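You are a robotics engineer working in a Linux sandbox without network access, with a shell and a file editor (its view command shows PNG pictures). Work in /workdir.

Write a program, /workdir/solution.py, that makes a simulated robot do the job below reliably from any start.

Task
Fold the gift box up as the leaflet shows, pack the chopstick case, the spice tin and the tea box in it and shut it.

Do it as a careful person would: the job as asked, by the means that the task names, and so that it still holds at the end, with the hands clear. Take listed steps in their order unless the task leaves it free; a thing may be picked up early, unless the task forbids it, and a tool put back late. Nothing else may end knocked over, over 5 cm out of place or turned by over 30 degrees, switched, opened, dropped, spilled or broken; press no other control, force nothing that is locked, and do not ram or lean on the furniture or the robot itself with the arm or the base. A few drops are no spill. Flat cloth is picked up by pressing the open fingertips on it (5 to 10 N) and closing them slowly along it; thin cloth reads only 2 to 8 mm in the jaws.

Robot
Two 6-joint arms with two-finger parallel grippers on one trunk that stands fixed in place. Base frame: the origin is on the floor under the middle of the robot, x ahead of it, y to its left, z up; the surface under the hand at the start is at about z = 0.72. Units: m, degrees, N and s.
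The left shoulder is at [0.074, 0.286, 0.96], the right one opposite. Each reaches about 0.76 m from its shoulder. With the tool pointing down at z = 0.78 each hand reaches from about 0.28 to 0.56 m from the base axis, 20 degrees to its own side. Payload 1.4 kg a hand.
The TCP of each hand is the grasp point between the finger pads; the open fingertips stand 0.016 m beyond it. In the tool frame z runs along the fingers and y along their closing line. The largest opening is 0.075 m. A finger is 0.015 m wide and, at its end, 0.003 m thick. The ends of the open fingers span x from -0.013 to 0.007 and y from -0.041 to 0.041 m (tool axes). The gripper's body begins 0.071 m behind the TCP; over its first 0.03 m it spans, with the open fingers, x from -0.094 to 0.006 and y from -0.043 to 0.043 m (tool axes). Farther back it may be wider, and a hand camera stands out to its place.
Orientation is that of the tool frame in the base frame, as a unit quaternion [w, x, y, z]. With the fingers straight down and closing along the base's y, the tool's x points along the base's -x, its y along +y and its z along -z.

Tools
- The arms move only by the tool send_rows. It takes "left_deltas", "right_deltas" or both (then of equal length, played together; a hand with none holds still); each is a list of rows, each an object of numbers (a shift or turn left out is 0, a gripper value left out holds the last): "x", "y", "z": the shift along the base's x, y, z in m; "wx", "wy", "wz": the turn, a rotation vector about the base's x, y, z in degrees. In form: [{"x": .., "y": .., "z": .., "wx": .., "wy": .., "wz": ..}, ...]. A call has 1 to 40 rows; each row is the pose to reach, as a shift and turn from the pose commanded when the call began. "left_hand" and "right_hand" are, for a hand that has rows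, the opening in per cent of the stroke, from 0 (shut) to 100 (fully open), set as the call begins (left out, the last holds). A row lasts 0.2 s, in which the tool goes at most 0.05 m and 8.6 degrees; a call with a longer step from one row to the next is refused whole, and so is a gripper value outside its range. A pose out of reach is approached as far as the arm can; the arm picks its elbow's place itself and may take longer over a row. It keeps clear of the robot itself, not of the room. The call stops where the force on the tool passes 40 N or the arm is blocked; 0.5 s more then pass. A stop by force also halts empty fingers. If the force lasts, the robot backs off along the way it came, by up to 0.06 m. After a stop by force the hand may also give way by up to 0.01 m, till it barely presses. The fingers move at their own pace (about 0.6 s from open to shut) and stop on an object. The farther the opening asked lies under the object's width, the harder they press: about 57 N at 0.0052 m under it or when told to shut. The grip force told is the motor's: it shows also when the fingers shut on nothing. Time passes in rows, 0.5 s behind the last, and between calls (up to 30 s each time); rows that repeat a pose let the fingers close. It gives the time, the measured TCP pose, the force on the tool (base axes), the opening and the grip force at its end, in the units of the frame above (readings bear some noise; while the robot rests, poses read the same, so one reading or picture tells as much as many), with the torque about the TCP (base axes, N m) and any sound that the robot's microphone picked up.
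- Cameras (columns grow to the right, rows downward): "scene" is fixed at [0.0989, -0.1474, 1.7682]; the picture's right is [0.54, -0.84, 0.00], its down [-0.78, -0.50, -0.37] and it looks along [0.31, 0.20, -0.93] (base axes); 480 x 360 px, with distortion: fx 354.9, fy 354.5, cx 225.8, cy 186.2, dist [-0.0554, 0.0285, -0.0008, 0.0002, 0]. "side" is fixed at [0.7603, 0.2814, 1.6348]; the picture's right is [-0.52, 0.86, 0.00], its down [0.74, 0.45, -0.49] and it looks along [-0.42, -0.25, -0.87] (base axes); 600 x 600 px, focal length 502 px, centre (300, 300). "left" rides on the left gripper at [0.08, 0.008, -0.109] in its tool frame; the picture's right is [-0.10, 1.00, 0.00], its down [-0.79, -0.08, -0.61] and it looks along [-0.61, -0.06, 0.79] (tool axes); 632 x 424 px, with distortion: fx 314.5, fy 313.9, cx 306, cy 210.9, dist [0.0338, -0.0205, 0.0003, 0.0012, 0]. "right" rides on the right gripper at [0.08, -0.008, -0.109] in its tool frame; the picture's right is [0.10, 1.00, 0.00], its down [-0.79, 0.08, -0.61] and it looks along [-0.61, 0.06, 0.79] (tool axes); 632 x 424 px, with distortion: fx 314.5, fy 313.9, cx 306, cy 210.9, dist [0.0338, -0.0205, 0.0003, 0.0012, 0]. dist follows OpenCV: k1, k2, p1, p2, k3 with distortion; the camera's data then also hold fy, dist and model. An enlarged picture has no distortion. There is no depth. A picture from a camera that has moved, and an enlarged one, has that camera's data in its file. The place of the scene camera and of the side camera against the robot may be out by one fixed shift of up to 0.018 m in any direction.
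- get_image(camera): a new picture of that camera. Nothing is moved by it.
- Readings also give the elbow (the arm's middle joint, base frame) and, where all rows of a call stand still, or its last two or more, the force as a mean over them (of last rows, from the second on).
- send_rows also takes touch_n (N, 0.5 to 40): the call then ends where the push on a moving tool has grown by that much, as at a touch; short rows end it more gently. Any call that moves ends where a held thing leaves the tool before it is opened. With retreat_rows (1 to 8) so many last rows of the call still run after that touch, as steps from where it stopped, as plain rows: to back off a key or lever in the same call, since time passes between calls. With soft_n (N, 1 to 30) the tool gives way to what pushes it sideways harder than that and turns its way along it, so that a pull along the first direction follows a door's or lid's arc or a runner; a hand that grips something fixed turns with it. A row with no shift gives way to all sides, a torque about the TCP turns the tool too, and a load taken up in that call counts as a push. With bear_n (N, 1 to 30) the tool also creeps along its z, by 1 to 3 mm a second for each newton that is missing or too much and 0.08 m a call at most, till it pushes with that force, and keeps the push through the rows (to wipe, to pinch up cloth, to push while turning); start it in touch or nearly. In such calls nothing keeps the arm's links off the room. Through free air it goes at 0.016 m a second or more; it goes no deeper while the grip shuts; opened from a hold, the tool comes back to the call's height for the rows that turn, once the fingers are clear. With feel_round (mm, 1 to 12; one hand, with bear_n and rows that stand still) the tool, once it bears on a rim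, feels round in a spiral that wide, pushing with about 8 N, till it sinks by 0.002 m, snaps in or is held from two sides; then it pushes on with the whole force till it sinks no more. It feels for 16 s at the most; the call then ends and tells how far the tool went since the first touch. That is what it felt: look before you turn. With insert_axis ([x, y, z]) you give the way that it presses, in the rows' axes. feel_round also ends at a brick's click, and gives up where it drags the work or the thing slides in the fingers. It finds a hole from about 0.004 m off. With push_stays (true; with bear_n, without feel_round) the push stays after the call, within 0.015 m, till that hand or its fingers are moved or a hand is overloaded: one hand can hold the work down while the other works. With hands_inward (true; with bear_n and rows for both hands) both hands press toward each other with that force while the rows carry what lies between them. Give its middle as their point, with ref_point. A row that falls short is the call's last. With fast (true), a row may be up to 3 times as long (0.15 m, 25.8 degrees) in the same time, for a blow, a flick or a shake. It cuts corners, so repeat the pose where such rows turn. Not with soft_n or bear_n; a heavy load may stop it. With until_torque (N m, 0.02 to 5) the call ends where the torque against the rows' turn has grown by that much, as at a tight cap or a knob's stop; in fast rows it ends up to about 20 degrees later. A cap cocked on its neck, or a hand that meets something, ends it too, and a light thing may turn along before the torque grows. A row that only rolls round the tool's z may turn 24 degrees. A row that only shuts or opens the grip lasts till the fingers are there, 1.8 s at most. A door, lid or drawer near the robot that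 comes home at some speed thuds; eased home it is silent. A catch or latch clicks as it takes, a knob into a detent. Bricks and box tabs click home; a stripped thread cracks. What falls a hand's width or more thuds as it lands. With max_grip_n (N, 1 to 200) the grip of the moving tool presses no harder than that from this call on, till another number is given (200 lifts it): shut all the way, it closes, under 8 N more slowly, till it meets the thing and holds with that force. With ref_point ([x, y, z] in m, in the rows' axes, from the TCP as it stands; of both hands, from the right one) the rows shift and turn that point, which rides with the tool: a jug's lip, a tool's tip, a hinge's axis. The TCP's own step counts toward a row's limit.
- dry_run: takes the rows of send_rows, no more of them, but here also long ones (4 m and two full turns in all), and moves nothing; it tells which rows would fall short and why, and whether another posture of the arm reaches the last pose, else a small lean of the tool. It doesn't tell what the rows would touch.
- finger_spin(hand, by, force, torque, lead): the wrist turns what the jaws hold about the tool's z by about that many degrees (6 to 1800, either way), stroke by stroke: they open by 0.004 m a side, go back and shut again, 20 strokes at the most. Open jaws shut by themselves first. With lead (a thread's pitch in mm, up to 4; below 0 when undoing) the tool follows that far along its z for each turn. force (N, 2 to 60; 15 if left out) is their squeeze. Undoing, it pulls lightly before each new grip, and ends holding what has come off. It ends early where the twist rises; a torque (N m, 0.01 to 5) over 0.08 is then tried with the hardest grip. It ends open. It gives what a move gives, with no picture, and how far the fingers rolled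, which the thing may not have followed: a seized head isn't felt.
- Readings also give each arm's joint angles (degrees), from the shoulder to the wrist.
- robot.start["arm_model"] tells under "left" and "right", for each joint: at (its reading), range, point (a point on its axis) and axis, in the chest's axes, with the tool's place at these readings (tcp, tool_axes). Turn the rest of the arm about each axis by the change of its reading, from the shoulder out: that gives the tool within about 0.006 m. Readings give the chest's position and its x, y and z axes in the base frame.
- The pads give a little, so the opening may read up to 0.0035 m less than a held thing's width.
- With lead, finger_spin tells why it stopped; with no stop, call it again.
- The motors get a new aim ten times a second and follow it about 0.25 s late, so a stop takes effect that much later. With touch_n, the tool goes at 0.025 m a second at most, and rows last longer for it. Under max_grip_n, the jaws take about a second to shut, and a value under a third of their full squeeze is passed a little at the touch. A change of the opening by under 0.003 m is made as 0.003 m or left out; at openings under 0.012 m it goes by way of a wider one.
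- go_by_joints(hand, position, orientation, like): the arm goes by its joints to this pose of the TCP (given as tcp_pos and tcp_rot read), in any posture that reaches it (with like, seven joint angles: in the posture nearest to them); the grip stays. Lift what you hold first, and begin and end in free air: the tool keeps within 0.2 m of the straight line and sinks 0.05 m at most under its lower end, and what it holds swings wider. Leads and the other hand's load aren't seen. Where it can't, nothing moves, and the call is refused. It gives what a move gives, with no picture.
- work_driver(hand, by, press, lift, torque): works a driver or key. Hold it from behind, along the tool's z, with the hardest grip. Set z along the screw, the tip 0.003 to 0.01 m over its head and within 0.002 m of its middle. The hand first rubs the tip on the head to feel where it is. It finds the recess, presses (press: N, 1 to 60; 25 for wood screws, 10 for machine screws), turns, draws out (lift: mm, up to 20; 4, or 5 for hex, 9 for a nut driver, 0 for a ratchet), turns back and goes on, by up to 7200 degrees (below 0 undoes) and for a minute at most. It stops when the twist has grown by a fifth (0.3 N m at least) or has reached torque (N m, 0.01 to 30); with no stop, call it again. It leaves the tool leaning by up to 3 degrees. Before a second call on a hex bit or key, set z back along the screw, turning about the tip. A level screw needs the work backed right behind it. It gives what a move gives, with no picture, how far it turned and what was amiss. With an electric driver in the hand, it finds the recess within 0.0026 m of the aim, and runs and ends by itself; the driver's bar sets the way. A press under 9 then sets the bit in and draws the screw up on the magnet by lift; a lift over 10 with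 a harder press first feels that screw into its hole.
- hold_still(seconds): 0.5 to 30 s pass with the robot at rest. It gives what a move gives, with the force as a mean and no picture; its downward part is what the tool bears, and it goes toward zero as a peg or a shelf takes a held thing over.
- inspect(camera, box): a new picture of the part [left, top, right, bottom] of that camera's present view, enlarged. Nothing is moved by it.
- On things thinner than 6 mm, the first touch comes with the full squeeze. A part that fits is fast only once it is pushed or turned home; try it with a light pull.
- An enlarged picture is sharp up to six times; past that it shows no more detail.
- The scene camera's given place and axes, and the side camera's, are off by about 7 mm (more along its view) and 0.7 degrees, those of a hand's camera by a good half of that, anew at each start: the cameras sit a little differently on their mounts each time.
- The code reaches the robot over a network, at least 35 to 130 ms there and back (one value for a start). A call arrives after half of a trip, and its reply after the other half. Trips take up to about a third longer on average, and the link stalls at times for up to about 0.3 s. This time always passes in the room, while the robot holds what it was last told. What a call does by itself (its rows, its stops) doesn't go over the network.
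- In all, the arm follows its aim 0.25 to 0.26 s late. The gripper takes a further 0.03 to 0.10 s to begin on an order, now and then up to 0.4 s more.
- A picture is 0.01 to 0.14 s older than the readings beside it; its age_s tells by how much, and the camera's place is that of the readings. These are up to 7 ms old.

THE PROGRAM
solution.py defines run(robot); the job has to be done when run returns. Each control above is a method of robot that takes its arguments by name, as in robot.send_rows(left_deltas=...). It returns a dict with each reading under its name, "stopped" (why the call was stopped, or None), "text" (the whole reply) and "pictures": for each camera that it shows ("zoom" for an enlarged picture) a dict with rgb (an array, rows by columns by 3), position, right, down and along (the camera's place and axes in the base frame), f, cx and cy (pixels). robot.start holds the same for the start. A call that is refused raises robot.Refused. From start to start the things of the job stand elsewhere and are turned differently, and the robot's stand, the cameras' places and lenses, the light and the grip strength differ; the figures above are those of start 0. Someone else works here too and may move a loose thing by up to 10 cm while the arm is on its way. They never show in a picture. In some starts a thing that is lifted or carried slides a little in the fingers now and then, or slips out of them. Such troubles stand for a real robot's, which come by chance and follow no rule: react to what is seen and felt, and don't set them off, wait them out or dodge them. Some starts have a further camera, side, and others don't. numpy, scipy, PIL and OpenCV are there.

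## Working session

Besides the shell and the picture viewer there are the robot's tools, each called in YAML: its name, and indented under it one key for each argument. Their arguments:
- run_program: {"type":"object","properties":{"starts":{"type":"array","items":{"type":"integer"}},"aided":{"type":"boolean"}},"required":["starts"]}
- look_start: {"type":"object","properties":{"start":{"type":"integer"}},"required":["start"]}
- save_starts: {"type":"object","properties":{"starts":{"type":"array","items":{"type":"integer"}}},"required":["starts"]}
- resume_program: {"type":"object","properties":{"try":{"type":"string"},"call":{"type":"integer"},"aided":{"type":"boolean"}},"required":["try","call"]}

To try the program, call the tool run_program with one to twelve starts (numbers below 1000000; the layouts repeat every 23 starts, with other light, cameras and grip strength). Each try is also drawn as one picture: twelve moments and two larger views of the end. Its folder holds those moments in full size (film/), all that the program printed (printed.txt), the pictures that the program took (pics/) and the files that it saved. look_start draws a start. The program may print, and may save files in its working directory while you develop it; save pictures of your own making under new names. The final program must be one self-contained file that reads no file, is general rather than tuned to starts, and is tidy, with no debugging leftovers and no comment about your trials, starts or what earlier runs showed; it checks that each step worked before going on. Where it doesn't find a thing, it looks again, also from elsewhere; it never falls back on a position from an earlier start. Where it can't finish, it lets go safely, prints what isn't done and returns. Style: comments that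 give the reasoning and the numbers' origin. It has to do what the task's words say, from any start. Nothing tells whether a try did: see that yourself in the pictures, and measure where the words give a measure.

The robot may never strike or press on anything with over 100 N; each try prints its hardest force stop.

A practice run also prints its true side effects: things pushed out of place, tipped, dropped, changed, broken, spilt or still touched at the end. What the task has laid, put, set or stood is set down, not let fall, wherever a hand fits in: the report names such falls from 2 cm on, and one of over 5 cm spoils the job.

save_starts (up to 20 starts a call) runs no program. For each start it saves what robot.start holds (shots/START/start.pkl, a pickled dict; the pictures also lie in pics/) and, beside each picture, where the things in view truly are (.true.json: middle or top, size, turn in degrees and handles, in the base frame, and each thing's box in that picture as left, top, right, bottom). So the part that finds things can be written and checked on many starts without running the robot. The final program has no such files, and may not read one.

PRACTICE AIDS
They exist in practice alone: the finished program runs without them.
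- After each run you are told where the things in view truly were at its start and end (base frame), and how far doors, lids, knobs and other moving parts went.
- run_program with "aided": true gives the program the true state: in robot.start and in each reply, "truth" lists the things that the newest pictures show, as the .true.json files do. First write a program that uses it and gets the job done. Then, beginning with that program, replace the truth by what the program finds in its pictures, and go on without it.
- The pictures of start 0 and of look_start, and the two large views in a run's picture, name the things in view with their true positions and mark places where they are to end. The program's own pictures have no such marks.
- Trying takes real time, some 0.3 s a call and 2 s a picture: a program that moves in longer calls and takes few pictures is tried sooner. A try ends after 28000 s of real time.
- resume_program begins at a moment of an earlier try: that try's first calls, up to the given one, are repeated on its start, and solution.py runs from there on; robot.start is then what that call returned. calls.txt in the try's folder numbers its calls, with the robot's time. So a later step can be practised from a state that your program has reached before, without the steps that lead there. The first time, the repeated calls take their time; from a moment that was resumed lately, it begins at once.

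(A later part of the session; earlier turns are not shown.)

```bash
cd /workdir && cat src/e_rig.py src/f_goods.py
```

```text
class Rig:
    """Both arms and the cameras, and what they know of the table."""

    def __init__(self, robot):
        self.robot, self.heard = robot, []
        self.arm = {s: Arm(robot.start, s) for s in SIDE}
        self.both = tuple(self.arm.values())
        self.box = Solid('gift box', PANELS, 1.6, 0.)
        self.items = {name: Item(name) for name in GOODS}
        self.scene, self.skew, self.wood = View(robot.start['pictures']['scene']), np.eye(4), {}
        self.bounds = None

    @property
    def home(self):
        return mm(*np.mean([a.cal[6:8] for a in self.both], 0))

    @property
    def site(self):
        return vec(max(self.home[0] + .385, self.bounds[0] + .1), self.home[1], TABLE)

    def call(self, control, **arguments):
        try:
            reply = getattr(self.robot, control)(**arguments)
        except self.robot.Refused as refusal:
            raise Failed(str(refusal))
        self.heard += re.findall(r'\w+', ' '.join(re.findall(r'heard:(.*)', reply['text'])))
        if 'left_tcp_pos' in reply:
            for a in self.both:
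                a.read(reply)
        return reply

    def move(self, paths, speed=.18, spin=40, jaws={}, rest=1, squeeze=None):
        marks = {}
        for a, path in paths.items():
            path = [m if isinstance(m, tuple) else (m,) for m in (path if isinstance(path, list) else [path])]
            marks[a] = [(a.wanted, a.force)] + [(T, np.concatenate([*load, np.zeros(6)])[:6]) for T, *load in path]
        steps = {a: [] for a in paths}
        for i in range(max(map(len, marks.values())) - 1):
            legs = {a: (m + m[-1:] * (i + 1))[i:i + 2] for a, m in marks.items()}
            longest = np.max([(*gap(A, B), norm(G - F)) for (A, F), (B, G) in legs.values()], 0)
            count = max(1, int(np.ceil(max(longest / (speed, spin, 25)) / .2)))
            for a, ((A, F), (B, G)) in legs.items():
                steps[a] += [(blend(A, B, t), F + t * (G - F)) for t in np.arange(1, count + 1) / count]
        rows, ends = {a: [] for a in paths}, {}
        for a in paths:
            q, way = a.goal, a.way
            stuck = q if a.force.any() else a.q - LASH * way
            for T, F in steps[a]:
                q, error = a.solve(T, q)
                if error > 3e-3:
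                    raise Failed(f'the {a.hand} hand cannot reach')
                going = abs(q - stuck) > .12
                way, stuck = np.where(going, np.sign(q - stuck), way), np.where(going, q, stuck)
                wrench = np.r_[F[:3], F[3:] + np.cross(T[:3, :3] @ TIP[:3, 3], F[:3])]
                lead = a.chain.jacobian(q)[1].T @ wrench / STIFF + way * (RUB + RUB_LOAD * abs(a.weight(q)) + LASH)
                rows[a].append(a.chain.links(q + SAG + lead)[0])
            rows[a] += rows[a][-1:] * rest
            ends[a] = q, way, F
        for a in paths:
            a.goal, a.way, a.force = ends[a]
        options = {a.hand + '_hand': float(np.clip(width / .075 * 100, 0, 100)) for a, width in jaws.items()}
        self.play(rows, dict(options, max_grip_n=squeeze) if squeeze else options)

    def play(self, rows, options):
        count = max(map(len, rows.values()))
        rows = {a: rows.get(a, [a.sent] * count) for a in self.both if a in rows or a.force.any()}
        queue = [[a.sent for a in rows]]
        for row in zip(*rows.values()):
            last = queue[-1]
            parts = int(np.max([np.divide(gap(A, B), (.049, 8.4)) for A, B in zip(last, row)])) + 1
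            queue += [[blend(A, B, (i + 1) / parts) for A, B in zip(last, row)] for i in range(parts)]
        batch = dict(zip(rows, zip(*queue[1:41])))
        keys = 'x', 'y', 'z', 'wx', 'wy', 'wz'
        reply = self.call('send_rows', **options, **{
            a.hand + '_deltas': [dict(zip(keys, np.r_[(T - a.sent)[:3, 3], rotv(T @ inv(a.sent))].tolist()))
                                 for T in poses] for a, poses in batch.items()})
        stopped, done = reply['stopped'], 40
        for a in self.both:
            a.sent = a.tcp if stopped else batch.get(a, [a.sent])[-1]
        if stopped and 'held thing left' in stopped and not any(a.load for a in rows):
            row = re.search(r'row (\d+)', stopped)
            done = int(row[1]) if row else done
        elif stopped or 'out of reach' in reply['text']:
            for a in self.both:
                a.sent, a.goal, a.force = a.tcp, a.q, np.zeros(6)
            raise Failed(stopped or 'a hand fell short')
        if queue[done + 1:]:
            self.play(dict(zip(rows, map(list, zip(*queue[done + 1:])))), options)

    def confirm(self, a, limit):
        """A fingertip that stays over so many mm from its aim has jammed on something, or slipped off it."""
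        if gap(a.tip, a.wanted)[0] > limit / 1e3:
            raise Failed(f'the {a.hand} hand is off its path')

    def set_jaws(self, a, width, squeeze=None, rest=2):
        self.move({a: (a.wanted, a.force)}, jaws={a: width}, squeeze=squeeze, rest=rest)

    def grip(self, a, squeeze):
        """Shut the jaws, and wait till they stand."""
        for _ in range(8):
            width = a.width
            self.set_jaws(a, 0, squeeze)
            if a.width > width - .0005:
                return

    def gauge(self, a, width, ignore=None):
        """A function of the joints: the arm's distance to the things, the table, the trunk and the other arm."""
        other = self.arm[-a.s]
        others, sizes = other.spheres(other.q, other.width)
        things = [t for t in (self.box, *self.items.values()) if t.T is not None and t.name != ignore]
        tree = cKDTree(np.vstack([t.cloud() for t in things] + [vec(0)]))
        trunk = apply(a.base, (0, 0, .855))

        def clearance(q):
            P, r = a.spheres(q, width)
            if a.load:
                ends = np.outer(np.linspace(-.5, .5, 5), vec(a.load.length - a.load.width))
                P, r = np.vstack([P, apply(a.tip_at(q) @ a.load.T, ends)]), np.r_[r, [.03] * 5]
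            to_trunk = norm(np.maximum(abs(P - trunk) - (.18, .42, .035), 0), axis=1)
            to_other = (norm(P[:, None] - others, axis=2) - sizes).min(1)
            return np.array([(tree.query(P)[0] - r).min(), (P[:, 2] - r).min() - TABLE,
                             (to_trunk - r).min() - .005, (to_other - r)[12:].min() - .02])
        return clearance

    def reach(self, a, goal, width=None):
        """Go to a pose round all obstacles: the shortest way through a random web of postures."""
        if a.room(goal) < 0:
            raise Failed(f'the {a.hand} hand cannot reach')
        clearance, other = self.gauge(a, max(a.width, width or 0)), self.arm[-a.s]
        nodes, random = [a.goal, a.solve(goal)[0]], np.random.default_rng(0)
        if clearance(nodes[1])[3] < .01 and not other.force.any() and gap(other.wanted, other.park)[0] > .02:
            self.reach(other, other.park)
            return self.reach(a, goal, width)
        ends = [(q, clearance(q) - .003) for q in nodes]

        def free(q):
            need = np.min([least + max(0, norm((q - end) * SWEEP) - 4) / 1e3 for end, least in ends], 0)
            return (clearance(q) >= np.minimum(need, .018)).all()

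        nodes += [a.solve(raised(T, up) @ pose(-back * UP))[0] for T in (a.wanted, goal)
                  for up, back in ((.04, 0), (.09, 0), (0, .05), (.05, .05))] + [a.solve(a.park)[0]]
        for i, j in random.integers(len(nodes), size=(60, 2)):
            q = nodes[i] + random.uniform() * (nodes[j] - nodes[i]) + random.normal(0, (14, 12, 12, 20, 20, 35))
            nodes.append(np.clip(q, *(a.chain.range + (4, -4)).T))
        heap, seen = [(0, 0, 0, [a.goal])], set()
        while heap:
            cost, i, _, path = heapq.heappop(heap)
            leg = np.linspace(nodes[i], path[-1], int(abs((nodes[i] - path[-1]) * SWEEP).max() / 2) + 1, False)
            if i in seen or not all(map(free, leg)):
                continue
            seen.add(i)
            path = path + [*leg[::3][::-1]]
            if i == 1:
                return self.move({a: [a.tip_at(q) for q in path[2:-1]] + [goal]}, .2,
                                 jaws={} if width is None else {a: width})
            for j in set(range(len(nodes))) - seen:
                heapq.heappush(heap, (cost + norm((nodes[j] - nodes[i]) * SWEEP) + 3, j, i, path))
        raise Failed(f'the {a.hand} hand finds no free way')

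    def park(self, *arms):
        for a in arms or self.both:
            if gap(a.wanted, a.park)[0] > .01:
                self.reach(a, a.park)

    def view(self, camera, reply):
        view = View(next(iter(reply['pictures'].values())))
        view.T = next((a.tip @ a.eye for a in self.both if a.hand == camera), self.skew @ view.T)
        if camera not in self.wood:
            self.wood[camera] = view.wood()
        view.balance(self.wood[camera])
        for a in self.both:
            view.hide(*a.spheres(a.q, a.width))
        return view

    def look(self, camera):
        return self.view(camera, self.call('get_image', camera=camera))

    def zoom(self, thing, margin):
        """The scene camera's enlarged picture of a thing and so much around it."""
        points = np.vstack([thing.cloud() + margin * vec(*cos_sin(angle)) for angle in range(0, 360, 45)])
        pixels = self.scene.project(apply(inv(self.skew), points))
        low = np.clip(pixels.min(0), 0, self.scene.size - 60)
        box = np.r_[low, np.clip(pixels.max(0), low + 60, self.scene.size)]
        return self.view('scene', self.call('inspect', camera='scene', box=box.astype(int).tolist()))

    def watch(self, a, point, lean=.3):
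        """A hand camera's picture from 0.32 m, with the point 18 degrees off the tool's axis: above the fingers."""
        out = unit(a.outward(point))
        for slope in lean, .5, .8, 1.2:
            R = axes(slope * out - UP, -out)
            T = pose(point - R @ (vec(-.1, 0, .3) + a.mount[:3, 3]), R)
            if a.room(T) > 8 and self.gauge(a, 0)(a.solve(T)[0])[:3].min() > .02:
                self.reach(a, T, 0)
                break
        return self.look(a.hand)

    def find_blank(self):
        self.move({a: a.park for a in self.both})
        view = self.look('scene')
        self.bounds = table_bounds(view)
        box = search([view], self.box.posed(pose((.45, 0, TABLE))), (.25, .35), range(0, 360, 5), .005)[0]
        view = self.zoom(box, .03)
        given = inv(self.skew) @ view.T
        box = fit([view], box, (20, 12, 6, 4, 3, 3), camera=(.012,) * 3 + (.7,) * 3)
        if box.share < .4:
            raise Failed('the flat box is not in view')
        self.box, self.skew = box, view.T @ inv(given)

    def sight(self, a):
        view, wide = self.look(a.hand), len(a.sights) < 2
        if wide:
            view.T = self.box.T @ inv(search([view], self.box, (.08, .08), range(-12, 13, 3))[0].T) @ view.T
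        box = fit([view], self.box, (40, 30) * wide + (25, 15, 8, 4, 3, 3), (0,) * 6, camera=(.05,) * 3 + (15,) * 3)
        log('sight', box.points, box.share)
        if box.points > 70 and box.share > .5:
            doubt = np.linalg.inv(box.information) + np.diag([.0004] * 3 + [.12] * 3) ** 2
            a.sights.append((a.q + FLEX * a.weight(a.q) - LASH * a.way, view.T,
                             np.linalg.cholesky(np.linalg.inv(doubt)).T))
            a.calibrate()

    def calibrate(self, a):
        random = np.random.default_rng(0)
        for _ in range(4):
            before, middle = self.box.T, apply(self.box.T, mm(0, 50))
            a.sights, poses, clearance = [], [], self.gauge(a, 0)
            while len(poses) < 40:
                c, s = cos_sin(random.uniform(-40, 140))
                R = axes((random.uniform(-.4, .9), a.s * random.uniform(-.3, 1.1), -1), (-c, -a.s * s, 0))
                gaze = R @ (-.4, 0, .9)
                eye = middle + vec(*random.uniform(-.06, .06, 2)) - gaze * random.uniform(.22, .3)
                T = pose(eye - R @ a.mount[:3, 3], R)
                if gaze[2] < -.6 and T[1, 3] * a.s < .1 and T[0, 3] < .5 and a.room(T) > 12:
                    q = a.solve(T)[0]
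                    poses += [(T, q)] * bool(clearance(q).min() > .05)
            tour = [min(poses, key=lambda p: abs(p[1] - a.q).sum())]
            while len(tour) < 8:
                tour.append(max(poses, key=lambda p: min(norm(p[1] - q) for _, q in tour)))
            while tour:
                tour.sort(key=lambda p: -abs(p[1] - a.q).max())
                T = tour.pop()[0]
                if a.room(T) > 4:
                    self.reach(a, T, 0)
                    self.sight(a)
            self.reach(a, a.park)
            self.locate()
            moved, turned = gap(before, self.box.T)
            log('cal', a.hand, a.cal, a.calibrate(), moved * 1e3, turned)
            if moved < .002 and turned < 1 and (a.calibrate() < 8).sum() >= 6:
                return
            a.cal = a.GUESS.copy()
        raise Failed(f'the {a.hand} arm could not be calibrated')

    def fitted(self, hinges, views):
        locked = int(self.box.angle['right inner wall'] > 80)
        swaying = [name for name in ('front wall', 'back wall', 'lid', 'tuck flap')[2 * locked:] if self.box.angle[name]]
        return fit(views, self.box, (24, 16, 10, 6, 4, 3), hinges=dict.fromkeys((*swaying, *hinges), 5))

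    def locate(self, hinges=(), views=()):
        """Find the box again, and the angles of these hinges and of the big panels that are free to sway."""
        box = self.fitted(hinges, views or [self.zoom(self.box, .04)])
        if box.share < .45 or box.points < 40:
            raise Failed('the box is not where and as it should be')
        self.box = box

    def study(self):
        """Look for the box with the hands out of the way: where it was, around that, then from the hands too."""
        self.park()
        with contextlib.suppress(Failed):
            return self.locate()
        views = [self.zoom(self.box, .14)]
        for a in *self.both, None:
            self.box = search(views, self.box, (.13, .13), range(-48, 49, 4))[0]
            with contextlib.suppress(Failed):
                return self.locate((), views)
            if a:
                views.append(self.watch(a, self.box.T[:3, 3] + .08 * UP))
                self.park(a)
        raise Failed('the box is not to be seen')

    def measure(self, a, point, *scans, lean=.3):
        """Look at a point of the box from a hand as well. Each scan gives hinges and the angles that they may have."""
        self.park(self.arm[-a.s])
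        views = [self.watch(a, apply(self.box.T, mm(*point)), lean), self.zoom(self.box, .04)]
        self.box = self.fitted((), views)
        for ranges in scans:
            self.box = scan(views, self.box, ranges)
        self.locate([name for ranges in scans for name in ranges], views)

    def recheck(self):
        """The box may have been moved while a hand was on its way to it."""
        before = self.box.T
        self.locate()
        if np.greater(gap(before, self.box.T), (.008, 3)).any():
            raise Failed('the box has been moved')


class Packer(Rig):
    """Finds and carries the three items."""
    PLACES = {'spice tin': ((-31, 2, 20), 90), 'tea box': ((31, 2, 20), 90), 'chopstick case': ((0, 10, 37), 0)}
    LEAN = {'spice tin': 30, 'tea box': 30, 'chopstick case': 0}

    def spot(self, item, views, half):
        guess, score = search(views, item, (half, half), range(-90, 90, 6), .002)
        seen = fit(views, guess, (12, 8, 4, 3), screen=self.box)
        log('#%d spot' % self.calls, item.name, score, seen.points, seen.share, item_error(self, seen))
        if score + seen.share > .45 and seen.share > .25 and seen.points > 12:
            self.items[item.name] = seen
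            return seen

    def find(self, name, hands=()):
        item = self.items[name]
        if item.T is not None and self.spot(item, [self.zoom(item, .05)] + [self.look(a.hand) for a in hands], .05):
            return self.items[name]
        self.park()
        for a, y in (None, 0), *((a, -a.s * y) for y in (.35, 0) for a in self.both):
            view = self.watch(a, vec(.45, y, TABLE + .08)) if a else self.look('scene')
            self.park()
            guess = search([view], item.posed(pose((.5, 0, TABLE + item.height))), (.35, .62), range(0, 180, 10))[0]
            if self.spot(guess, [view if a else self.zoom(guess, .05)], .04):
                return self.items[name]
        raise Failed(f'the {name} is not to be seen')

    def can_hold(self, a, item, T):
        return (min(a.room(T), a.room(raised(T, .05))) > 4
                and self.gauge(a, item.width + .028, item.name)(a.solve(T)[0])[[0, 2]].min() > -.002)

    def grasps(self, item, leans):
        for lean in leans:
            options = [(a, pose((.004 - item.height) * UP, axes(-UP, vec(way)) @ rotm((0, -lean, 0))) @ pose(mm(2)))
                       for a in self.both for way in (1, -1)]
            options.sort(key=lambda o: 300 * norm(o[0].outward(item.T[:3, 3])) - o[0].room(item.T @ o[1]))
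            yield from ((a, grasp) for a, grasp in options if self.can_hold(a, item, item.T @ grasp))

    def take(self, a, item, grasp):
        self.reach(a, raised(item.T @ grasp, .045), item.width + .028)
        seen = self.find(item.name, [a])
        if np.greater(gap(item.T, seen.T), (.015, 10)).any():
            raise Failed(f'the {item.name} has been moved')
        T = seen.T @ grasp
        self.reach(a, raised(T, .025))
        self.move({a: T}, .05)
        self.grip(a, 12)
        log('width', a.width * 1e3)
        if abs(a.width - item.width) > .006:
            raise Failed(f'the {item.name} was not caught')
        a.load, a.source = item.posed(inv(grasp)), T
        self.items[item.name] = Item(item.name)
        self.move({a: raised(T, .025)}, .08)
        say(self, 'taken')

    def put(self, a, T, height):
        self.reach(a, raised(T, height))
        if a.width < a.load.width - .006:
            raise Failed(f'the {a.load.name} has slipped out')
        say(self, 'over')
        self.move({a: raised(T, .008)}, .07, rest=0)
        self.move({a: raised(T, -.001)}, .02, rest=2)
        item, a.load = a.load.posed(T @ a.load.T), None
        self.set_jaws(a, item.width + .008, rest=3)
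        say(self, 'put')
        self.move({a: raised(T, height + .01)}, .07)
        self.items[item.name] = item

    def pull(self, item, goal):
        p = item.T[:3, 3]
        a = min(self.both, key=lambda a: norm(a.outward(p)))
        out, way = unit(a.outward(p)), unit(goal - p)
        options = [pose(p, axes(lean * out - UP, -out)) for lean in (.1, .4, .6, .8, 1)]
        T = next((T for T in options if a.room(raised(T, .03)) > 4), options[-1])
        self.reach(a, raised(T, .025), 0)
        if norm(self.find(item.name, [a]).T[:3, 3] - p) < .008:
            shift, force = pose(way * min(norm(goal - p), .15)), 3 * way - 5 * UP
            self.move({a: [T, (T, -5 * UP)]}, .03)
            self.move({a: [(T, force), (shift @ T, force), shift @ T, raised(shift @ T, .04)]}, .06)
            self.items[item.name] = item.posed(shift @ item.T)
            say(self, 'pulled')
        self.park(a)

    def in_way(self, item, spare=0):
        points = item.cloud()
        near = (abs(points[:, 1] - self.site[1]) < .335) & (points[:, 0] < self.site[0] + .13)
        if self.box.angle['back wall'] > 45:
            return near.any()
        track = np.linspace(apply(self.box.T, mm(0, 45)), self.site, 8)
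        return near.any() or norm(points[:, None] - track, axis=2).min() < .255 + spare

    def set_aside(self, item):
        others = cKDTree(np.vstack([t.cloud() for t in (self.box, *self.items.values())
                                    if t.T is not None and t.name != item.name]))
        (near, right, left), spots = self.bounds, []
        for x, y, yaw in itertools.product(np.arange(.36, .55, .03), (-.45, -.37, .37, .45), (0, 180)):
            spot = item.posed(pose(self.home + (x, y, TABLE + item.height), rotm(yaw * UP)))
            points = spot.cloud()
            margin = min(points[:, 0].min() - near, points[:, 1].min() - right, left - points[:, 1].max())
            if margin > .015 and not self.in_way(spot, .01) and others.query(points)[0].min() > .025:
                spots.append(spot)
        spots.sort(key=lambda spot: np.dot(gap(spot.T, item.T), (1, .001)))
        if not spots:
            raise Failed(f'there is no room for the {item.name}')
        for a, grasp in self.grasps(item, (15, 30, 0, -20)):
            for spot in spots:
                if self.can_hold(a, item, spot.T @ grasp) and any(self.grasps(spot, [self.LEAN[item.name]])):
                    self.take(a, item, grasp)
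                    self.put(a, spot.T @ grasp, .025)
                    return self.park(a)
        self.pull(item, spots[0].T[:3, 3])

    def clear(self):
        for _ in range(8):
            blocking = [item for item in map(self.find, GOODS) if self.in_way(item)]
            if not blocking:
                return
            self.set_aside(max(blocking, key=lambda item: abs(item.T[1, 3])))
        raise Failed('the items are still in the way')

    def in_box(self, item):
        return (abs(apply(inv(self.box.T), item.cloud())) < mm(80, 56, 60)).all()

    def pack(self, name):
        for _ in range(4):
            item = self.find(name)
            if self.in_box(item):
                return
            a, grasp = next(self.grasps(item, [self.LEAN[name]]), (None, None))
            if a:
                break
            self.set_aside(item)
        else:
            raise Failed(f'the {name} cannot be grasped')
        self.take(a, item, grasp)
        self.locate()
        middle, yaw = self.PLACES[name]
        way = np.sign(grasp[0, 0])
        place = pose(mm(*middle), rotm(-way * yaw * UP))
        if not yaw:
            place = turn(mm(0, -4, 20), vec(1), 15) @ place @ turn(vec(0), UP, 180 * (way != a.s))
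        self.put(a, self.box.T @ place @ grasp, .098 - place[2, 3])
        self.park(a)
        self.locate()
        self.items[name] = item.posed(self.box.T @ pose(mm(*middle), rotm(yaw * UP)))
        log('packed', apply(inv(self.box.T), self.find(name).T[:3, 3]) * 1e3)
        if not self.in_box(self.items[name]):
            raise Failed(f'the {name} does not lie inside the box')
```

```bash
cd /workdir && cat src/c_vision.py src/b_shapes.py src/off.py; cat src/dbg.py
```

```text
class View:
    """A picture and the pose T of its camera (x right, y down, z along)."""

    def __init__(self, picture):
        self.rgb = cv2.GaussianBlur(picture['rgb'].astype('f4'), (0, 0), .8)
        self.size = np.array(self.rgb.shape[1::-1])
        self.T = pose(picture['position'], axes(picture['along'], picture['right']))
        self.f = np.array([picture['f'], picture.get('fy', picture['f'])])
        self.centre = np.array([picture['cx'], picture['cy']]) - .5
        self.dist = np.asarray(picture.get('dist', np.zeros(5)), float)
        self.clear = np.ones(self.rgb.shape[:2], 'f4')

    def project(self, points, T=None):
        X = apply(inv(self.T if T is None else T), points)
        x, y = (X[..., i] / np.maximum(X[..., 2], 1e-3) for i in (0, 1))
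        r = np.minimum(x * x + y * y, 2)
        k1, k2, p1, p2, _ = self.dist
        k, xy = 1 + k1 * r + k2 * r * r, np.clip(2 * x * y, -2, 2)
        return self.centre + self.f * np.stack([x * k + p1 * xy + p2 * (r + 2 * np.minimum(x * x, 2)),
                                                y * k + p2 * xy + p1 * (r + 2 * np.minimum(y * y, 2))], -1)

    def rays(self, pixels):
        flat = cv2.undistortPoints(((pixels - self.centre) / self.f).reshape(-1, 1, 2), np.eye(3), self.dist)
        return unit(np.c_[flat[:, 0], np.ones(len(flat))]) @ self.T[:3, :3].T

    @staticmethod
    def at(image, pixels):
        return ndimage.map_coordinates(image, [pixels[..., 1], pixels[..., 0]], order=1, output='f4')

    def wood(self):
        """The table's colour in this camera."""
        pixels = self.project(table_grid(vec(.55, 0, TABLE), (.25, .45), .01))
        colours = np.stack([self.at(self.rgb[..., i], pixels) for i in range(3)], -1)
        colours = colours[colours[..., 0] > 1.6 * colours[..., 2] + 5]
        if len(colours) < 50:
            raise Failed('the table is not in view')
        return np.median(colours, 0)

    def balance(self, wood):
        r, g, b = cv2.split((self.rgb * (1, .67, .37) / wood).astype('f4'))
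        self.warmth = (r - b) / (r + b + .05)
        self.tint = (g - .476 * r - .524 * b) / (r + g + b + .15)
        self.red = r - .5 * b

    def hide(self, centres, radii):
        """Mark what the arms' spheres cover."""
        ring = np.transpose(cos_sin(np.arange(0, 360, 30)))
        for centre, radius in zip(centres, radii):
            if apply(inv(self.T), centre)[2] > radius + .015:
                across = axes(centre - self.T[:3, 3], self.T[:3, 0])[:, :2]
                outline = self.project(centre + radius * ring @ across.T)
                cv2.fillPoly(self.clear, [np.clip(outline, -9999, 9999).astype('i4')], 0)

    def colour(self, thing):
        """From 1, where a pixel has this thing's colour, to -1, where it surely has not."""
        if thing.name == 'gift box':
            return np.interp(self.warmth, (-.15, .02, .15, .3), (1, 0, 0, -1))
        if thing.name == 'chopstick case':
            level = np.where(self.warmth > .1, np.interp(self.tint, (-.09, -.02), (1, -1)), -1)
        else:
            own = (self.warmth > .42) == (thing.name == 'spice tin')
            level = np.minimum(np.interp(self.tint, (.01, .045), (-1, 1)), np.where(own, 1, -.3))
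        stroke = 2 * round(.0025 * self.f[0] / norm((self.T - thing.T)[:3, 3])) + 1
        return cv2.morphologyEx(level, cv2.MORPH_CLOSE, np.ones((stroke, stroke)))

    def find_edges(self, thing, pixels, normals, outline, reach):
        """Along each normal: how many pixels off the thing's colour ends, and whether it does."""
        steps = np.arange(-reach - 3, reach + 3.1, .5)
        lines = pixels[:, None] + steps[:, None] * normals[:, None]
        if isinstance(thing, Item):
            level = -self.at(self.colour(thing), lines)
            valid = (level[:, :-12] < .2) & (level[:, 12:] > .5)
        else:
            level, warmth = self.at(self.red, lines), self.at(self.warmth, lines)
            inner, outer = warmth[:, :-12], warmth[:, 12:]
            valid = (inner < 0) & np.where(outline[:, None], outer > .15, warmth[:, 8:-4] > inner + .05)
        slope, steps = level[:, 7:-5] - level[:, 5:-7], steps[6:-6]
        peak = slope >= ndimage.maximum_filter1d(slope, 3, mode='constant', cval=np.inf)
        score = slope * (valid & peak) * (1 - .5 * (steps / reach) ** 2)
        best = np.clip(score.argmax(1), 1, len(steps) - 2)
        a, b, c = (slope[np.arange(len(best)), best + i] for i in (-1, 0, 1))
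        return steps[best] + np.clip((a - c) / np.minimum(a - 2 * b + c, -1e-9), -2, 2) / 4, score.max(1) > .006

    def edges(self, thing, screen=None):
        """The edge points of thing that should show: panel, place in the pattern, pixel, normal, on outline."""
        (panels, points, outward), eye = thing.rim, self.T[:3, 3]
        P = thing.place(panels, points)
        out, face = ((thing.place(panels, points + d) - P) for d in (outward, UP))
        facing, front = ((unit(eye - P) * d).sum(1) for d in (out, face))
        pixels = self.project(P)
        normals = unit(self.project(P + 1e-3 * np.cross(face, out)) - pixels)[:, ::-1] * (-1, 1) * np.sign(front)[:, None]
        inner = P - .0015 * out - eye
        seen = (thing.hit(eye, inner) > 1 - 1e-6) & (self.at(self.clear, pixels) > .99) & (abs(front) > .05)
        if screen:
            seen &= screen.hit(eye, P + .003 * (out + UP) - eye) > 1
        outline = np.isinf(thing.hit(eye, self.rays(pixels + 1.5 * normals))) & np.isinf(
            thing.hit(eye, self.rays(pixels + (3 + .002 * self.f[0] / norm(inner, axis=1))[:, None] * normals)))
        use = seen & (outline | thing.cut & (facing > .3) & (thing.thick > 0))
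        points = points + np.outer(np.sign(front) * ~(outline & (facing > 0)), thing.thick / 2 * UP)
        panels, points = panels[use], points[use]
        return panels, points, self.project(thing.place(panels, points)), normals[use], outline[use]


def table_grid(centre, half, step):
    x, y = (np.arange(-round(h / step), round(h / step) + 1) * step for h in half)
    return centre + np.stack(np.meshgrid(x, y, 0, indexing='ij'), -1)[:, :, 0]


def search(views, thing, half, yaws, step=.003):
    """Slide and turn thing over the table to where its outline covers most of its colour."""
    centre = thing.T[:3, 3]
    faces = [apply(F, corners) for F, corners in zip(thing.frames().values(), thing.corners)]
    size = round(1.2 * norm(np.vstack(faces) - centre, axis=1).max() / step) + 4
    grid = table_grid(centre, np.add(half, size * step), step)
    maps = [view.at(view.colour(thing) * view.clear, view.project(grid)) for view in views]
    best = -np.inf, None
    for yaw in yaws:
        spin, total = turn(centre, UP, yaw), 0
        for view, seen in zip(views, maps):
            eye, shadow = view.T[:3, 3], np.zeros((2 * size + 1,) * 2, 'f4')
            for face in faces:
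                rays = apply(spin, face) - eye
                cast = eye - centre + rays * (centre[2] - eye[2]) / np.minimum(rays[:, 2:], -.01)
                cv2.fillPoly(shadow, [np.round(cast[:, 1::-1] / step + size).astype('i4')], 1)
            total = total + cv2.matchTemplate(seen, shadow, cv2.TM_CCORR) / shadow.sum()
        i, j = np.unravel_index(total.argmax(), total.shape)
        if total[i, j] > best[0]:
            best = total[i, j], pose(grid[i + size, j + size] - centre) @ spin @ thing.T
    return thing.posed(best[1]), best[0]


def scan(views, box, ranges):
    """The box with those of the guessed hinge angles that the pictures bear out best: edge points that show,
    less 0.4 for each that should, plus the card (less the wood) that the model covers, in 5 mm cells."""
    cards = [view.colour(box) * view.clear / (.005 * view.f[0] / norm((view.T - box.T)[:3, 3])) ** 2 for view in views]

    def agreement(other):
        total = 0
        for view, card in zip(views, cards):
            _, _, pixels, normals, outline = view.edges(other)
            offset, found = view.find_edges(other, pixels, normals, outline, 4)
            shadow = np.zeros_like(view.clear)
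            for F, corners in zip(other.frames().values(), other.corners):
                cv2.fillPoly(shadow, [view.project(apply(F, corners)).round().astype('i4')], 1)
            total += found @ (1 - (offset / 6) ** 2) - .4 * outline.sum() + (shadow * card).sum()
        return total
    guesses = (dict(zip(ranges, angles)) for angles in itertools.product(*ranges.values()))
    return max((box.posed(angles=angles) for angles in guesses), key=agreement)


def fit(views, thing, reaches, loose=(.02, .02, 0, 0, 0, 10), hinges={}, camera=(0,) * 6, screen=None):
    """Pull the model's edges onto those in the pictures. Gives the model, the share of its outline found,
    and the information matrix."""
    spread = np.r_[camera, loose, list(hinges.values())]
    free, mounts = np.flatnonzero(spread), [view.T for view in views]

    def model(x):
        d = np.zeros(len(spread))
        d[free] = x * spread[free]
        angles = {name: thing.angle[name] + change for name, change in zip(hinges, d[12:])}
        return thing.posed(thing.T @ pose(d[6:9], rotm(d[9:12])), angles), pose(d[:3], rotm(d[3:6]))

    x = np.zeros(len(free))
    for reach in reaches:
        now, nudge = model(x)
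        trials = [model(x + 1e-3 * e) for e in np.eye(len(x))]
        rows = []
        for view, mount in zip(views, mounts):
            view.T = mount @ nudge
            panels, points, pixels, normals, outline = view.edges(now, screen)
            J = np.stack([((view.project(other.place(panels, points), mount @ shift) - pixels) * normals).sum(1)
                          for other, shift in trials], 1) * 1e3
            rows.append((J, outline, *view.find_edges(now, pixels, normals, outline, reach)))
        J, outline, offset, found = map(np.concatenate, zip(*rows))
        change, noise = 0 * x, max(reach / 4, .7)
        for _ in range(8):
            weight = found / noise ** 2 / (1 + ((offset - J @ change) / noise) ** 2) ** (1 if reach > 12 else 2)
            information = J.T @ (J * weight[:, None])
            change = np.linalg.solve(information + 10 * np.eye(len(x)), J.T @ (weight * offset) - 10 * x)
        x = x + change
    now, nudge = model(x)
    for view, mount in zip(views, mounts):
        view.T = mount @ nudge
    good = found & (abs(offset - J @ change) < 2)
    now.points, now.share = good.sum(), good[outline].sum() / max(outline.sum(), 1)
    now.information = information / np.outer(spread[free], spread[free])
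    return now


def table_bounds(view):
    """Least x, least y and greatest y of the table top, which is brighter than the floor around it."""
    grid = table_grid(vec(.4, 0, TABLE), (.32, .85), .004)
    pixels = view.project(grid)
    light = np.log(np.maximum(view.at(view.red, pixels), 0) + .05)
    usable = view.at(view.clear, pixels) > .99
    wood = usable & (view.at(view.warmth, pixels) > .3)
    x, y = grid[:, 0, 0], grid[0, :, 1]
    bounds = []
    for axis, way, allowed, band in ((0, 3, x < .42, abs(y) < .4), (1, 3, y < -.3, x > .36), (1, -3, y > .3, x > .36)):
        valid = np.roll(wood, -way, axis) & np.roll(usable, way, axis)
        drop = valid & (np.roll(light, -way, axis) - np.roll(light, way, axis) > .25)
        count, hits = (np.compress(band, m, 1 - axis).sum(1 - axis) for m in (valid, drop))
        share = ndimage.uniform_filter1d(hits / (count + 10), 5) * allowed
        places = (x, y)[axis]
        seen = places[count > 10]
        bounds.append(places[share.argmax()] if share.max() > .5 else seen.min() if way > 0 else seen.max())
    return bounds


def mirrored(half):
    return half + [(-x, y) for x, y in half[::-1] if x]


SIDE = {-1: 'left', 1: 'right'}
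END = {-1: 'front', 1: 'back'}
PANELS = {
    'base': (None, (0, 0), mirrored([(90.7, -56), (90.7, 56)])),
    'front wall': ('base', (0, -1), mirrored([(0, -107), (5, -108.2), (9, -111.7), (11, -117.6), (88.4, -117.6),
                                              (88.4, -56)])),
    'back wall': ('base', (0, 1), mirrored([(88.4, 56), (88.4, 117.9)])),
    'lid': ('back wall', (0, 1), mirrored([(82.6, 117.9), (82.6, 227.6)])),
    'tuck flap': ('lid', (0, 1), mirrored([(78.6, 227.6), (78.6, 261), (76.9, 269.3), (72.2, 276.4), (65, 281.1),
                                           (56.6, 282.8)]))}
PANELS.update({
    f'{side} {name}': (parent, (s, 0), [(s * x, y) for x, y in outline][::s])
    for s, side in SIDE.items() for name, parent, outline in (
        ('front ear', 'front wall',
         [(88.4, -115.8), (116, -114), (140, -100.3), (140, -63), (137, -58.7), (88.4, -58.5)]),
        ('back ear', 'back wall', [(88.4, 58.5), (137, 58.7), (140, 63), (140, 100.3), (116, 114), (88.4, 115.8)]),
        ('outer wall', 'base', [(90.7, -56.3), (152.7, -56.6), (152.7, 56.6), (90.7, 56.3)]),
        ('wall top', f'{side} outer wall', [(152.7, -53.7), (157.6, -53.7), (157.6, 53.7), (152.7, 53.7)]),
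        ('inner wall', f'{side} wall top', [(157.6, -53.7), (218, -50.5), (218, 50.5), (157.6, 53.7)]),
        ('lid wing', 'lid', [(82.6, 119.5), (95, 122.3), (102.8, 126.4), (109.6, 131.5), (117.5, 139.4),
                             (124.6, 148.3), (131, 157), (136, 166), (136, 203), (82.6, 222)]))})
GOODS = {'chopstick case': (130, 28, 17), 'spice tin': (70, 44, 18), 'tea box': (80, 46, 18)}


class Solid:
    """Flat panels joined by hinges. T is its pose, None until it has been seen."""

    def __init__(self, name, panels, thick, angle):
        self.name, self.panels, self.thick = name, panels, thick / 1e3
        self.T, self.angle = None, dict.fromkeys(panels, angle)
        outlines = [np.array(outline) / 1e3 for _, _, outline in panels.values()]
        self.corners = [np.c_[outline, [self.thick / 2] * len(outline)] for outline in outlines]
        self.hulls = [ConvexHull(outline).equations for outline in outlines]
        rim, skin = [], []
        for k, corners in enumerate(self.corners):
            for a, b in zip(corners, np.roll(corners, -1, 0)):
                n = int(norm(b - a) / .004)
                rim += [(k, a + (b - a) * (i + .5) / n, np.cross(unit(b - a), UP)) for i in range(n)]
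            xs, ys, zs = [np.linspace(c.min(), c.max(), int(np.ptp(c) / .01) + 2) for c in corners.T]
            skin += [(k, (x, y, zs[0])) for x in xs for y in ys]
        self.rim, self.skin = ([np.array(column) for column in zip(*rows)] for rows in (rim, skin))
        beyond = self.rim[1] + .0005 * self.rim[2]
        self.cut = ~np.any([self.within(hull, beyond) for hull in self.hulls], 0)

    @staticmethod
    def within(hull, points):
        return (points[:, :2] @ hull[:, :2].T + hull[:, 2]).max(1) < 0

    def posed(self, T=None, angles={}):
        other = copy.copy(self)
        other.T, other.angle = self.T if T is None else T, {**self.angle, **angles}
        return other

    def frames(self):
        """For each panel, the pose that takes it from the flat pattern to its place."""
        frames = {}
        for name, (parent, out, outline) in self.panels.items():
            hinge = mm(*out) * min(np.dot(outline, out)) + self.thick / 2 * UP
            frames[name] = frames.get(parent, self.T) @ turn(hinge, (out[1], -out[0], 0), self.angle[name])
        return frames

    def place(self, panels, points):
        F = np.array(list(self.frames().values()))[panels]
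        return np.einsum('nij,nj->ni', F[:, :3, :3], points) + F[:, :3, 3]

    def cloud(self):
        return self.place(*self.skin)

    def hit(self, eye, rays):
        """How far along each ray the first panel is met."""
        first = np.full(len(rays), np.inf)
        for F, hull in zip(self.frames().values(), self.hulls):
            start, way = apply(inv(F), eye), rays @ F[:3, :3]
            t = (self.thick / 2 - start[2]) / (way[:, 2] + 1e-12)
            first = np.where((t > 0) & (t < first) & self.within(hull, start + t[:, None] * way), t, first)
        return first


class Item(Solid):
    """A block: a top face with four sides folded down from it. T lies in the middle of the top."""

    def __init__(self, name):
        x, y, h = np.multiply(GOODS[name], (.5, .5, 1))
        panels = {'top': (None, (0, 0), mirrored([(x, -y), (x, y)]))}
        for s in (-1, 1):
            panels['end', s] = ('top', (s, 0), s * np.array([(x, -y), (x + h, -y), (x + h, y), (x, y)]))
            panels['flank', s] = ('top', (0, s), s * np.array(mirrored([(x, y), (x, y + h)])))
        super().__init__(name, panels, 0, -90)
        self.length, self.width, self.height = mm(*GOODS[name])


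import glob
for f in sorted(glob.glob('/workdir/src/[a-g]_*.py'))+['/workdir/src/dbg.py']: exec(open(f).read())
print = log = builtins.print
sys.path.insert(0,'/workdir/dev'); from sheet import load
from PIL import Image
def review(e):
    v=View(e['pic']); v.T=e['T'].copy(); v.balance(e['wood'])
    for s in e['spheres']: v.hide(*s)
    return v
def grid(ims,cols,W=None):
    if W: ims=[cv2.resize(i,(W,W*i.shape[0]//i.shape[1]),interpolation=cv2.INTER_AREA) for i in ims]
    H=max(i.shape[0] for i in ims); W=max(i.shape[1] for i in ims); ims=[np.pad(i,((0,H-i.shape[0]),(0,W-i.shape[1]),(0,0))) for i in ims]; ims+=[0*ims[0]]*(-len(ims)%cols)
    Image.fromarray(np.vstack([np.hstack(ims[i:i+cols]) for i in range(0,len(ims),cols)])).save('/workdir/dev/t.png')
def draw(v,thing,screen=None,tag=''):
    im=(255*(v.rgb/255)**.7*(.6+.4*v.clear[...,None])).astype('u1'); k,p,uv,n,o=v.edges(thing,screen); d,ok=v.find_edges(thing,uv,n,o,3)
    for u,g_,oo in zip(uv,ok&(abs(d)<2),o): cv2.circle(im,tuple(np.round(u).astype(int).tolist()),1,((0,255,0) if oo else (255,255,0)) if g_ else (255,0,0) if oo else (255,0,255),-1)
    cv2.putText(im,tag,(3,16),0,.55,(255,255,255),2); return im
def near(g,a,T,w=0,panels=('lid','tuck flap','left lid wing','right lid wing'),first=0):
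    q,e=a.solve(T); P,r=a.spheres(q,w); P,r=P[first:],r[first:]; k,p=g.box.skin; names=list(PANELS); ok=np.isin(k,[names.index(n) for n in panels])&np.array([Solid.within(g.box.hulls[i]-(0,0,.002),x[None])[0] for i,x in zip(k,p)])
    d,j=cKDTree(g.box.place(k[ok],p[ok])).query(P); i=(d-r).argmin(); return round((d-r)[i]*1e3) if e<3e-3 else -99,i+first
import builtins, os, sys, pickle, time
np.set_printoptions(precision=1, suppress=True, linewidth=200)
def log(*a):
    s = ' '.join('%.2f' % x if isinstance(x, (float, np.floating)) else str(x) for x in a)
    with open('out.txt', 'a') as f: builtins.print(' '.join(s.split()).replace('[ ', '['), file=f)
print = log
Rig.calls = 0; Rig.align = None; Rig.true = {}; Rig.clock = 0
def truth(r):
    return {t['name'].replace('gift box ', ''): t for t in r.get('truth') or []}
def short(n):
    return ''.join(w[0] for w in n.split()) if ' ' in n else n
def true_box(T):
    b = T['gift box']; yaw = rad(b['yaw'])
    ref = {'front wall': (0, -.056), 'back wall': (0, .056), 'left outer wall': (-.0907, 0), 'right outer wall': (.0907, 0)}
    P = np.array([(0, 0)] + [ref[n] for n in ref if n in T]); Q = np.array([b['centre'][:2]] + [T[n]['pivot'][:2] for n in ref if n in T])
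    p = (P - P.mean(0)) @ [1, 1j]; q = (Q - Q.mean(0)) @ [1, 1j]
    R = rotm([0, 0, deg(np.angle((q * p.conj()).sum() + .004 * np.exp(1j * yaw)))])
    return pose([*(Q - P @ R[:2, :2].T).mean(0), 0.72], R)
def angles(T):
    s = ' '.join('%s=%.0f' % (short(n), t['now']) for n, t in sorted(T.items()) if abs(t.get('now', 0)) > 1.5 and not (abs(t['now'] - 90) < 2.5 and n.split()[-1] in ('ear', 'top', 'wall')))
    b = T.get('gift box')
    return s + (' | box %d %d %d' % (b['centre'][0] * 1e3, b['centre'][1] * 1e3, b['yaw']) + (' tilt %d' % b['tilt'] if b['tilt'] else '') if b else '')
def wrap(cls, name):
    def deco(f):
        inner = getattr(cls, name); setattr(cls, name, lambda g, *a, **k: f(g, inner, *a, **k))
    return deco
@wrap(Rig, 'call')
def _(g, inner, control, **k):
    Rig.last = g; r = inner(g, control, **k); g.calls += 1; g.clock = r.get('time_s', g.clock)
    if r.get('pictures'): g.true = truth(r)
    else:
        for a in g.both: a.felt = r.get(a.hand + '_ft_force', (0, 0, 0))
        extra = [l[:150] for l in r['text'].split('\n') if not l.startswith(('time_s', 'left_', 'right_', 'chest', 'left joints allow', 'right joints allow', 'stops so far'))]
        if extra: log('!%d' % g.calls, *extra)
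    return r
@wrap(Rig, 'view')
def _(g, inner, camera, r):
    v = inner(g, camera, r); f = sys._getframe(3)
    if camera == 'scene': g.seen = g.true
    e = dict(tag=f.f_code.co_name, cam=camera, n=g.calls, pic=next(iter(r['pictures'].values())), T=v.T, wood=g.wood[camera], spheres=[a.spheres(a.q, a.width) for a in g.both], tips=[a.tip for a in g.both],
             truth=g.true, align=g.align, box=(g.box.T, dict(g.box.angle)), items={n: i.T for n, i in g.items.items()})
    with open('log.pkl', 'ab') as f: pickle.dump(e, f)
    return v
def miss(g, T, truly, period=360):
    E = inv(g.align @ truly) @ T; return np.r_[E[:2, 3] * 1e3, (rotv(E)[2] + period / 2) % period - period / 2]
@wrap(Rig, 'locate')
def _(g, inner, hinges=(), hands=(), **k):
    g.box.__dict__.setdefault('points', 0); g.box.__dict__.setdefault('share', 0)
    try: return inner(g, hinges, hands, **k)
    finally:
        b = g.box; T = g.seen
        if g.align is None and 'gift box' in T: g.align = b.T @ inv(true_box(T))
        log('#%d locate' % g.calls, b.points, b.share, 'err', miss(g, b.T, true_box(T)) if 'gift box' in T else np.r_[b.T[:2, 3] * 1e3, rotv(b.T)[2]].round(), *['%s %.0f' % (short(n), b.angle[n]) + ('/%.0f' % T[n]['now'] if n in T else '') for n in PANELS if n in hinges or n in T and abs(T[n]['now'] - b.angle[n]) > (5 if b.angle[n] else 12)])
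def say(g, tag, size=.42, cam='scene', at=(0, .03, .04)):
    s = ''; B = g.box.T
    for a in g.both:
        if gap(a.wanted, a.park)[0] > .02: s += ' %s %s e%s' % (a.hand[0].upper(), (apply(inv(B), a.tip[:3, 3]) * 1e3).round().astype(int), (B[:3, :3].T @ (a.tip - a.wanted)[:3, 3] * 1e3).round().astype(int)) + (' w%.0f' % (a.width * 1e3)) * int(a.width > .001)
    if size and (SHOW is True or sys._getframe(1).f_code.co_name in SHOW):
        v = g.scene if cam == 'scene' or g.side_view is None else g.side_view; p = apply(B, at); u = v.project(p); h = v.f[0] * size / norm(p - v.T[:3, 3]) / 2 * v.size / v.size[1]
        r = g.call('inspect', camera='scene' if v is g.scene else 'side', box=np.r_[np.maximum(u - h, 0), np.minimum(u + h, v.size)].astype(int).tolist()); s += ' | ' + angles(g.true)
        with open('log.pkl', 'ab') as f: pickle.dump(dict(tag=tag, n=g.calls, pic=r['pictures']['zoom']), f)
    log('#%d' % g.calls, tag, s)
SHOW = ()
def pack(o):
    if isinstance(o, Solid): return ('Solid', o.name, o.T, o.angle)
    if isinstance(o, (Arm, Chain, View)): return ('obj', type(o).__name__, pack(o.__dict__))
    return {k: pack(v) for k, v in o.items() if k not in ('robot', 'both')} if isinstance(o, dict) else o
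def unpack(o):
    if isinstance(o, tuple) and o and isinstance(o[0], str):
        if o[0] == 'Solid':
            s = (Item(o[1]) if o[1] in GOODS else Solid(o[1], PANELS, 1.6, 0.)).posed(*o[2:]); s.points = 0; s.share = 0.; return s
        if o[0] == 'obj':
            c = globals()[o[1]]; x = c.__new__(c); x.__dict__.update(unpack(o[2])); return x
    return {k: unpack(v) for k, v in o.items()} if isinstance(o, dict) else o
def checkpoint(g, name):
    pickle.dump(pack(g.__dict__), open('cp_%s.pkl' % name, 'wb')); log('CHECKPOINT', name, g.calls, 't=%.0f' % g.clock, time.strftime('%H:%M:%S'))
def restore(robot, path):
    g = Job.__new__(Job); g.__dict__.update(unpack(pickle.load(open('/workdir/runs/' + path, 'rb')))); g.robot = robot; g.both = tuple(g.arm.values()); return g
def fresh(robot):
    g = Job(robot); p = robot.start['pictures'].get('side'); g.side_view = p and View(p); return g
def guarded(f):
    def run(robot):
        try: f(robot)
        except Exception:
            import traceback; log([(f.name, f.lineno) for f in traceback.extract_tb(sys.exc_info()[2])][1:], repr(sys.exc_info()[1]))
        with contextlib.suppress(Exception): Rig.last.withdraw()
    return run

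def item_error(g, it):
    t = g.seen.get(it.name)
    return miss(g, it.T, pose(t['centre'], rotm(t['yaw'] * UP)), 180).round() if t and g.align is not None else (it.T[:2, 3] * 1e3).round()
def closeup(g, a, tag, half=40):
    v = View(g.robot.start['pictures'][a.hand]) if False else None
    p = apply(inv(a.eye), (0, 0, 0)); u = np.array([310, 211]) + 314 * p[:2] / p[2]
    r = g.call('inspect', camera=a.hand, box=np.r_[u - (1.5 * half, half), u + (1.5 * half, half)].astype(int).tolist())
    with open('log.pkl', 'ab') as f: pickle.dump(dict(tag=tag, n=g.calls, pic=r['pictures']['zoom']), f)
    say(g, tag + ' ' + angles(g.true) + ' f%s' % (g.box.T[:3, :3].T @ a.felt).round(), 0)
def resume(robot, run, name):
    import glob
    q = np.r_[robot.start['left_joint angles'], robot.start['right_joint angles']] if 'left_joint angles' in robot.start else None
    if q is None:
        r = robot.hold_still(seconds=.5); q = np.r_[r['left_joint angles'], r['right_joint angles']]
    G = [restore(robot, p[14:]) for p in glob.glob('/workdir/runs/%s_start*/cp_%s.pkl' % (run, name))]
    g = min(G, key=lambda g: norm(np.r_[g.arm[-1].q, g.arm[1].q] - np.delete(q, (2, 9)))); g.calls += 'left_joint angles' not in robot.start; return g
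```

```bash
cd /workdir && cat src/l src/s; R=085 S=0 FROM=311 src/l | head -40; cat dev/sheet.py | head -30
```

```text
#!/bin/bash
# l [grep -v pattern] : log of the newest run
cd /workdir/runs; n=${R:-$(ls | tail -1 | cut -c1-3)}; for d in ${n}_start${S:-*}; do echo == $d; sed -n "/${FROM:-.}/,/${TO:-zzzz}/p" $d/out.txt | grep -Ev " spot |^sight|^width${1:+|$1}" | cut -c1-170; done
#!/bin/bash
# s [run]: one line per start: checkpoints, failures, stops
cd /workdir/runs; n=${1:-$(ls | tail -1 | cut -c1-3)}; for d in $(ls -d ${n}_start* | sort -V); do echo -n "${d#*start}: "; grep -E "^CHECK|^[a-z_]+: |^\[\(|^!" $d/out.txt | grep -Ev "heard: click|held thing left" | sed -E 's/CHECKPOINT (\w+) ([0-9]+).*/\1=\2/; s/^([^=]*)$/<\1>/' | cut -c1-150 | tr '\n' ' '; echo; done
== 085_start0
#311 locate 296 0.94 err [-0.4 0.1 -0.2] lid -10 tf 17
CHECKPOINT sides 311 t=701 12:05:45
#321 taken R [375 130 28] e[-1 0 0] w44
#322 locate 296 0.94 err [-0.1 0.2 0.2]
#323 over R [-29 0 81] e[1 0 -2] w44
#326 put R [-30 0 6] e[0 0 2] w52
#329 locate 297 0.94 err [-0.3 -0.2 -0.2]
pack: the spice tin is not to be seen
#345 locate 297 0.94 err [-0.3 -0.2 -0.2]
pack: the spice tin is not to be seen
#361 locate 297 0.94 err [-0.3 -0.2 -0.2]
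pack: the spice tin is not to be seen
#377 locate 297 0.94 err [-0.3 -0.2 -0.2]
pack: the spice tin is not to be seen
[('run', 1531), ('attempt', 1016), ('pack', 952), ('find', 852)] Failed('the spice tin is not to be seen')
import sys,pickle,glob,numpy as np,cv2
from PIL import Image
# sheet.py run [cols width] [filter: call numbers a-b, or tags]
def load(run):
    L=[];f=open(sorted(glob.glob(f'/workdir/runs/{run}*'))[-1]+'/log.pkl','rb')
    while True:
        try:L.append(pickle.load(f))
        except EOFError:return L
if __name__=='__main__':
    L=load(sys.argv[1]);cols=int(sys.argv[2]);W=int(sys.argv[3]);F=sys.argv[4:]
    def ok(l):
        for f in F:
            if f.replace('-','').isdigit():
                a=f.split('-')
                if int(a[0])<=l['n']<=int(a[-1]):return True
            elif l['tag'].startswith(f):return True
        return not F
    ims=[];L=[l for l in L if ok(l)];H=int(W*max(l['pic']['rgb'].shape[0]/l['pic']['rgb'].shape[1] for l in L))
    for l in L:
        im=l['pic']['rgb'];im=cv2.resize(im,(W,int(W*im.shape[0]/im.shape[1])),interpolation=cv2.INTER_AREA);im=(255*(im/255)**.7).astype('u1')
        o=np.zeros((H,W,3),'u1');o[:len(im)]=im[:H];cv2.putText(o,'%d %s'%(l['n'],l['tag']),(3,16),0,.55,(255,255,0),2);ims.append(o)
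    ims+=[0*ims[0]]*(-len(ims)%cols)
    Image.fromarray(np.vstack([np.hstack(ims[i:i+cols]) for i in range(0,len(ims),cols)])).save('/workdir/dev/t.png')
```

```bash
cd /workdir && grep -E "#3(3|4)[0-9] spot" runs/085_start0/out.txt | head; grep "packed" -B1 runs/085_start*/out.txt | grep spot | cut -c1-110; python3 dev/sheet.py 085_start0 4 330 329-345
```

```text
#330 spot spice tin 0.22 15 0.23 [-4. 1. 10.]
#332 spot spice tin 0.00 0 0.00 [-261. -652. -14.]
#335 spot spice tin 0.05 5 0.71 [7. -39. 90.]
#338 spot spice tin 0.00 0 0.00 [417. -345. 4.]
#341 spot spice tin -0.09 21 0.31 [9. -445. -19.]
#344 spot spice tin 0.00 0 0.00 [320. 264. -54.]
#346 spot spice tin 0.21 15 0.23 [-4. 1. 10.]
#348 spot spice tin 0.00 0 0.00 [-277. -503. -44.]
runs/085_start10/out.txt-#385 spot spice tin 0.71 43 0.67 [-5. -1. -1.]
runs/085_start10/out.txt-#404 spot tea box 0.77 44 0.69 [1. -1. -1.]
runs/085_start10/out.txt-#440 spot chopstick case 0.75 59 0.69 [1. -1. -1.]
runs/085_start12/out.txt-#312 spot spice tin 0.66 26 0.68 [-1. -1. -0.]
runs/085_start12/out.txt-#331 spot tea box 0.73 37 0.52 [-0. -1. 0.]
runs/085_start12/out.txt-#350 spot chopstick case 0.68 64 0.73 [-0. 1. -0.]
runs/085_start14/out.txt-#292 spot spice tin 0.38 27 0.40 [4. 1. 0.]
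runs/085_start14/out.txt-#318 spot tea box 0.73 53 0.76 [4. -0. -1.]
runs/085_start14/out.txt-#353 spot chopstick case 0.75 79 0.92 [0. 1. -0.]
runs/085_start3/out.txt-#325 spot spice tin 0.34 38 0.56 [-3. 0. 1.]
runs/085_start3/out.txt-#344 spot tea box 0.84 54 0.77 [-0. 0. 1.]
runs/085_start3/out.txt-#378 spot chopstick case 0.80 71 0.83 [1. 2. -0.]
```

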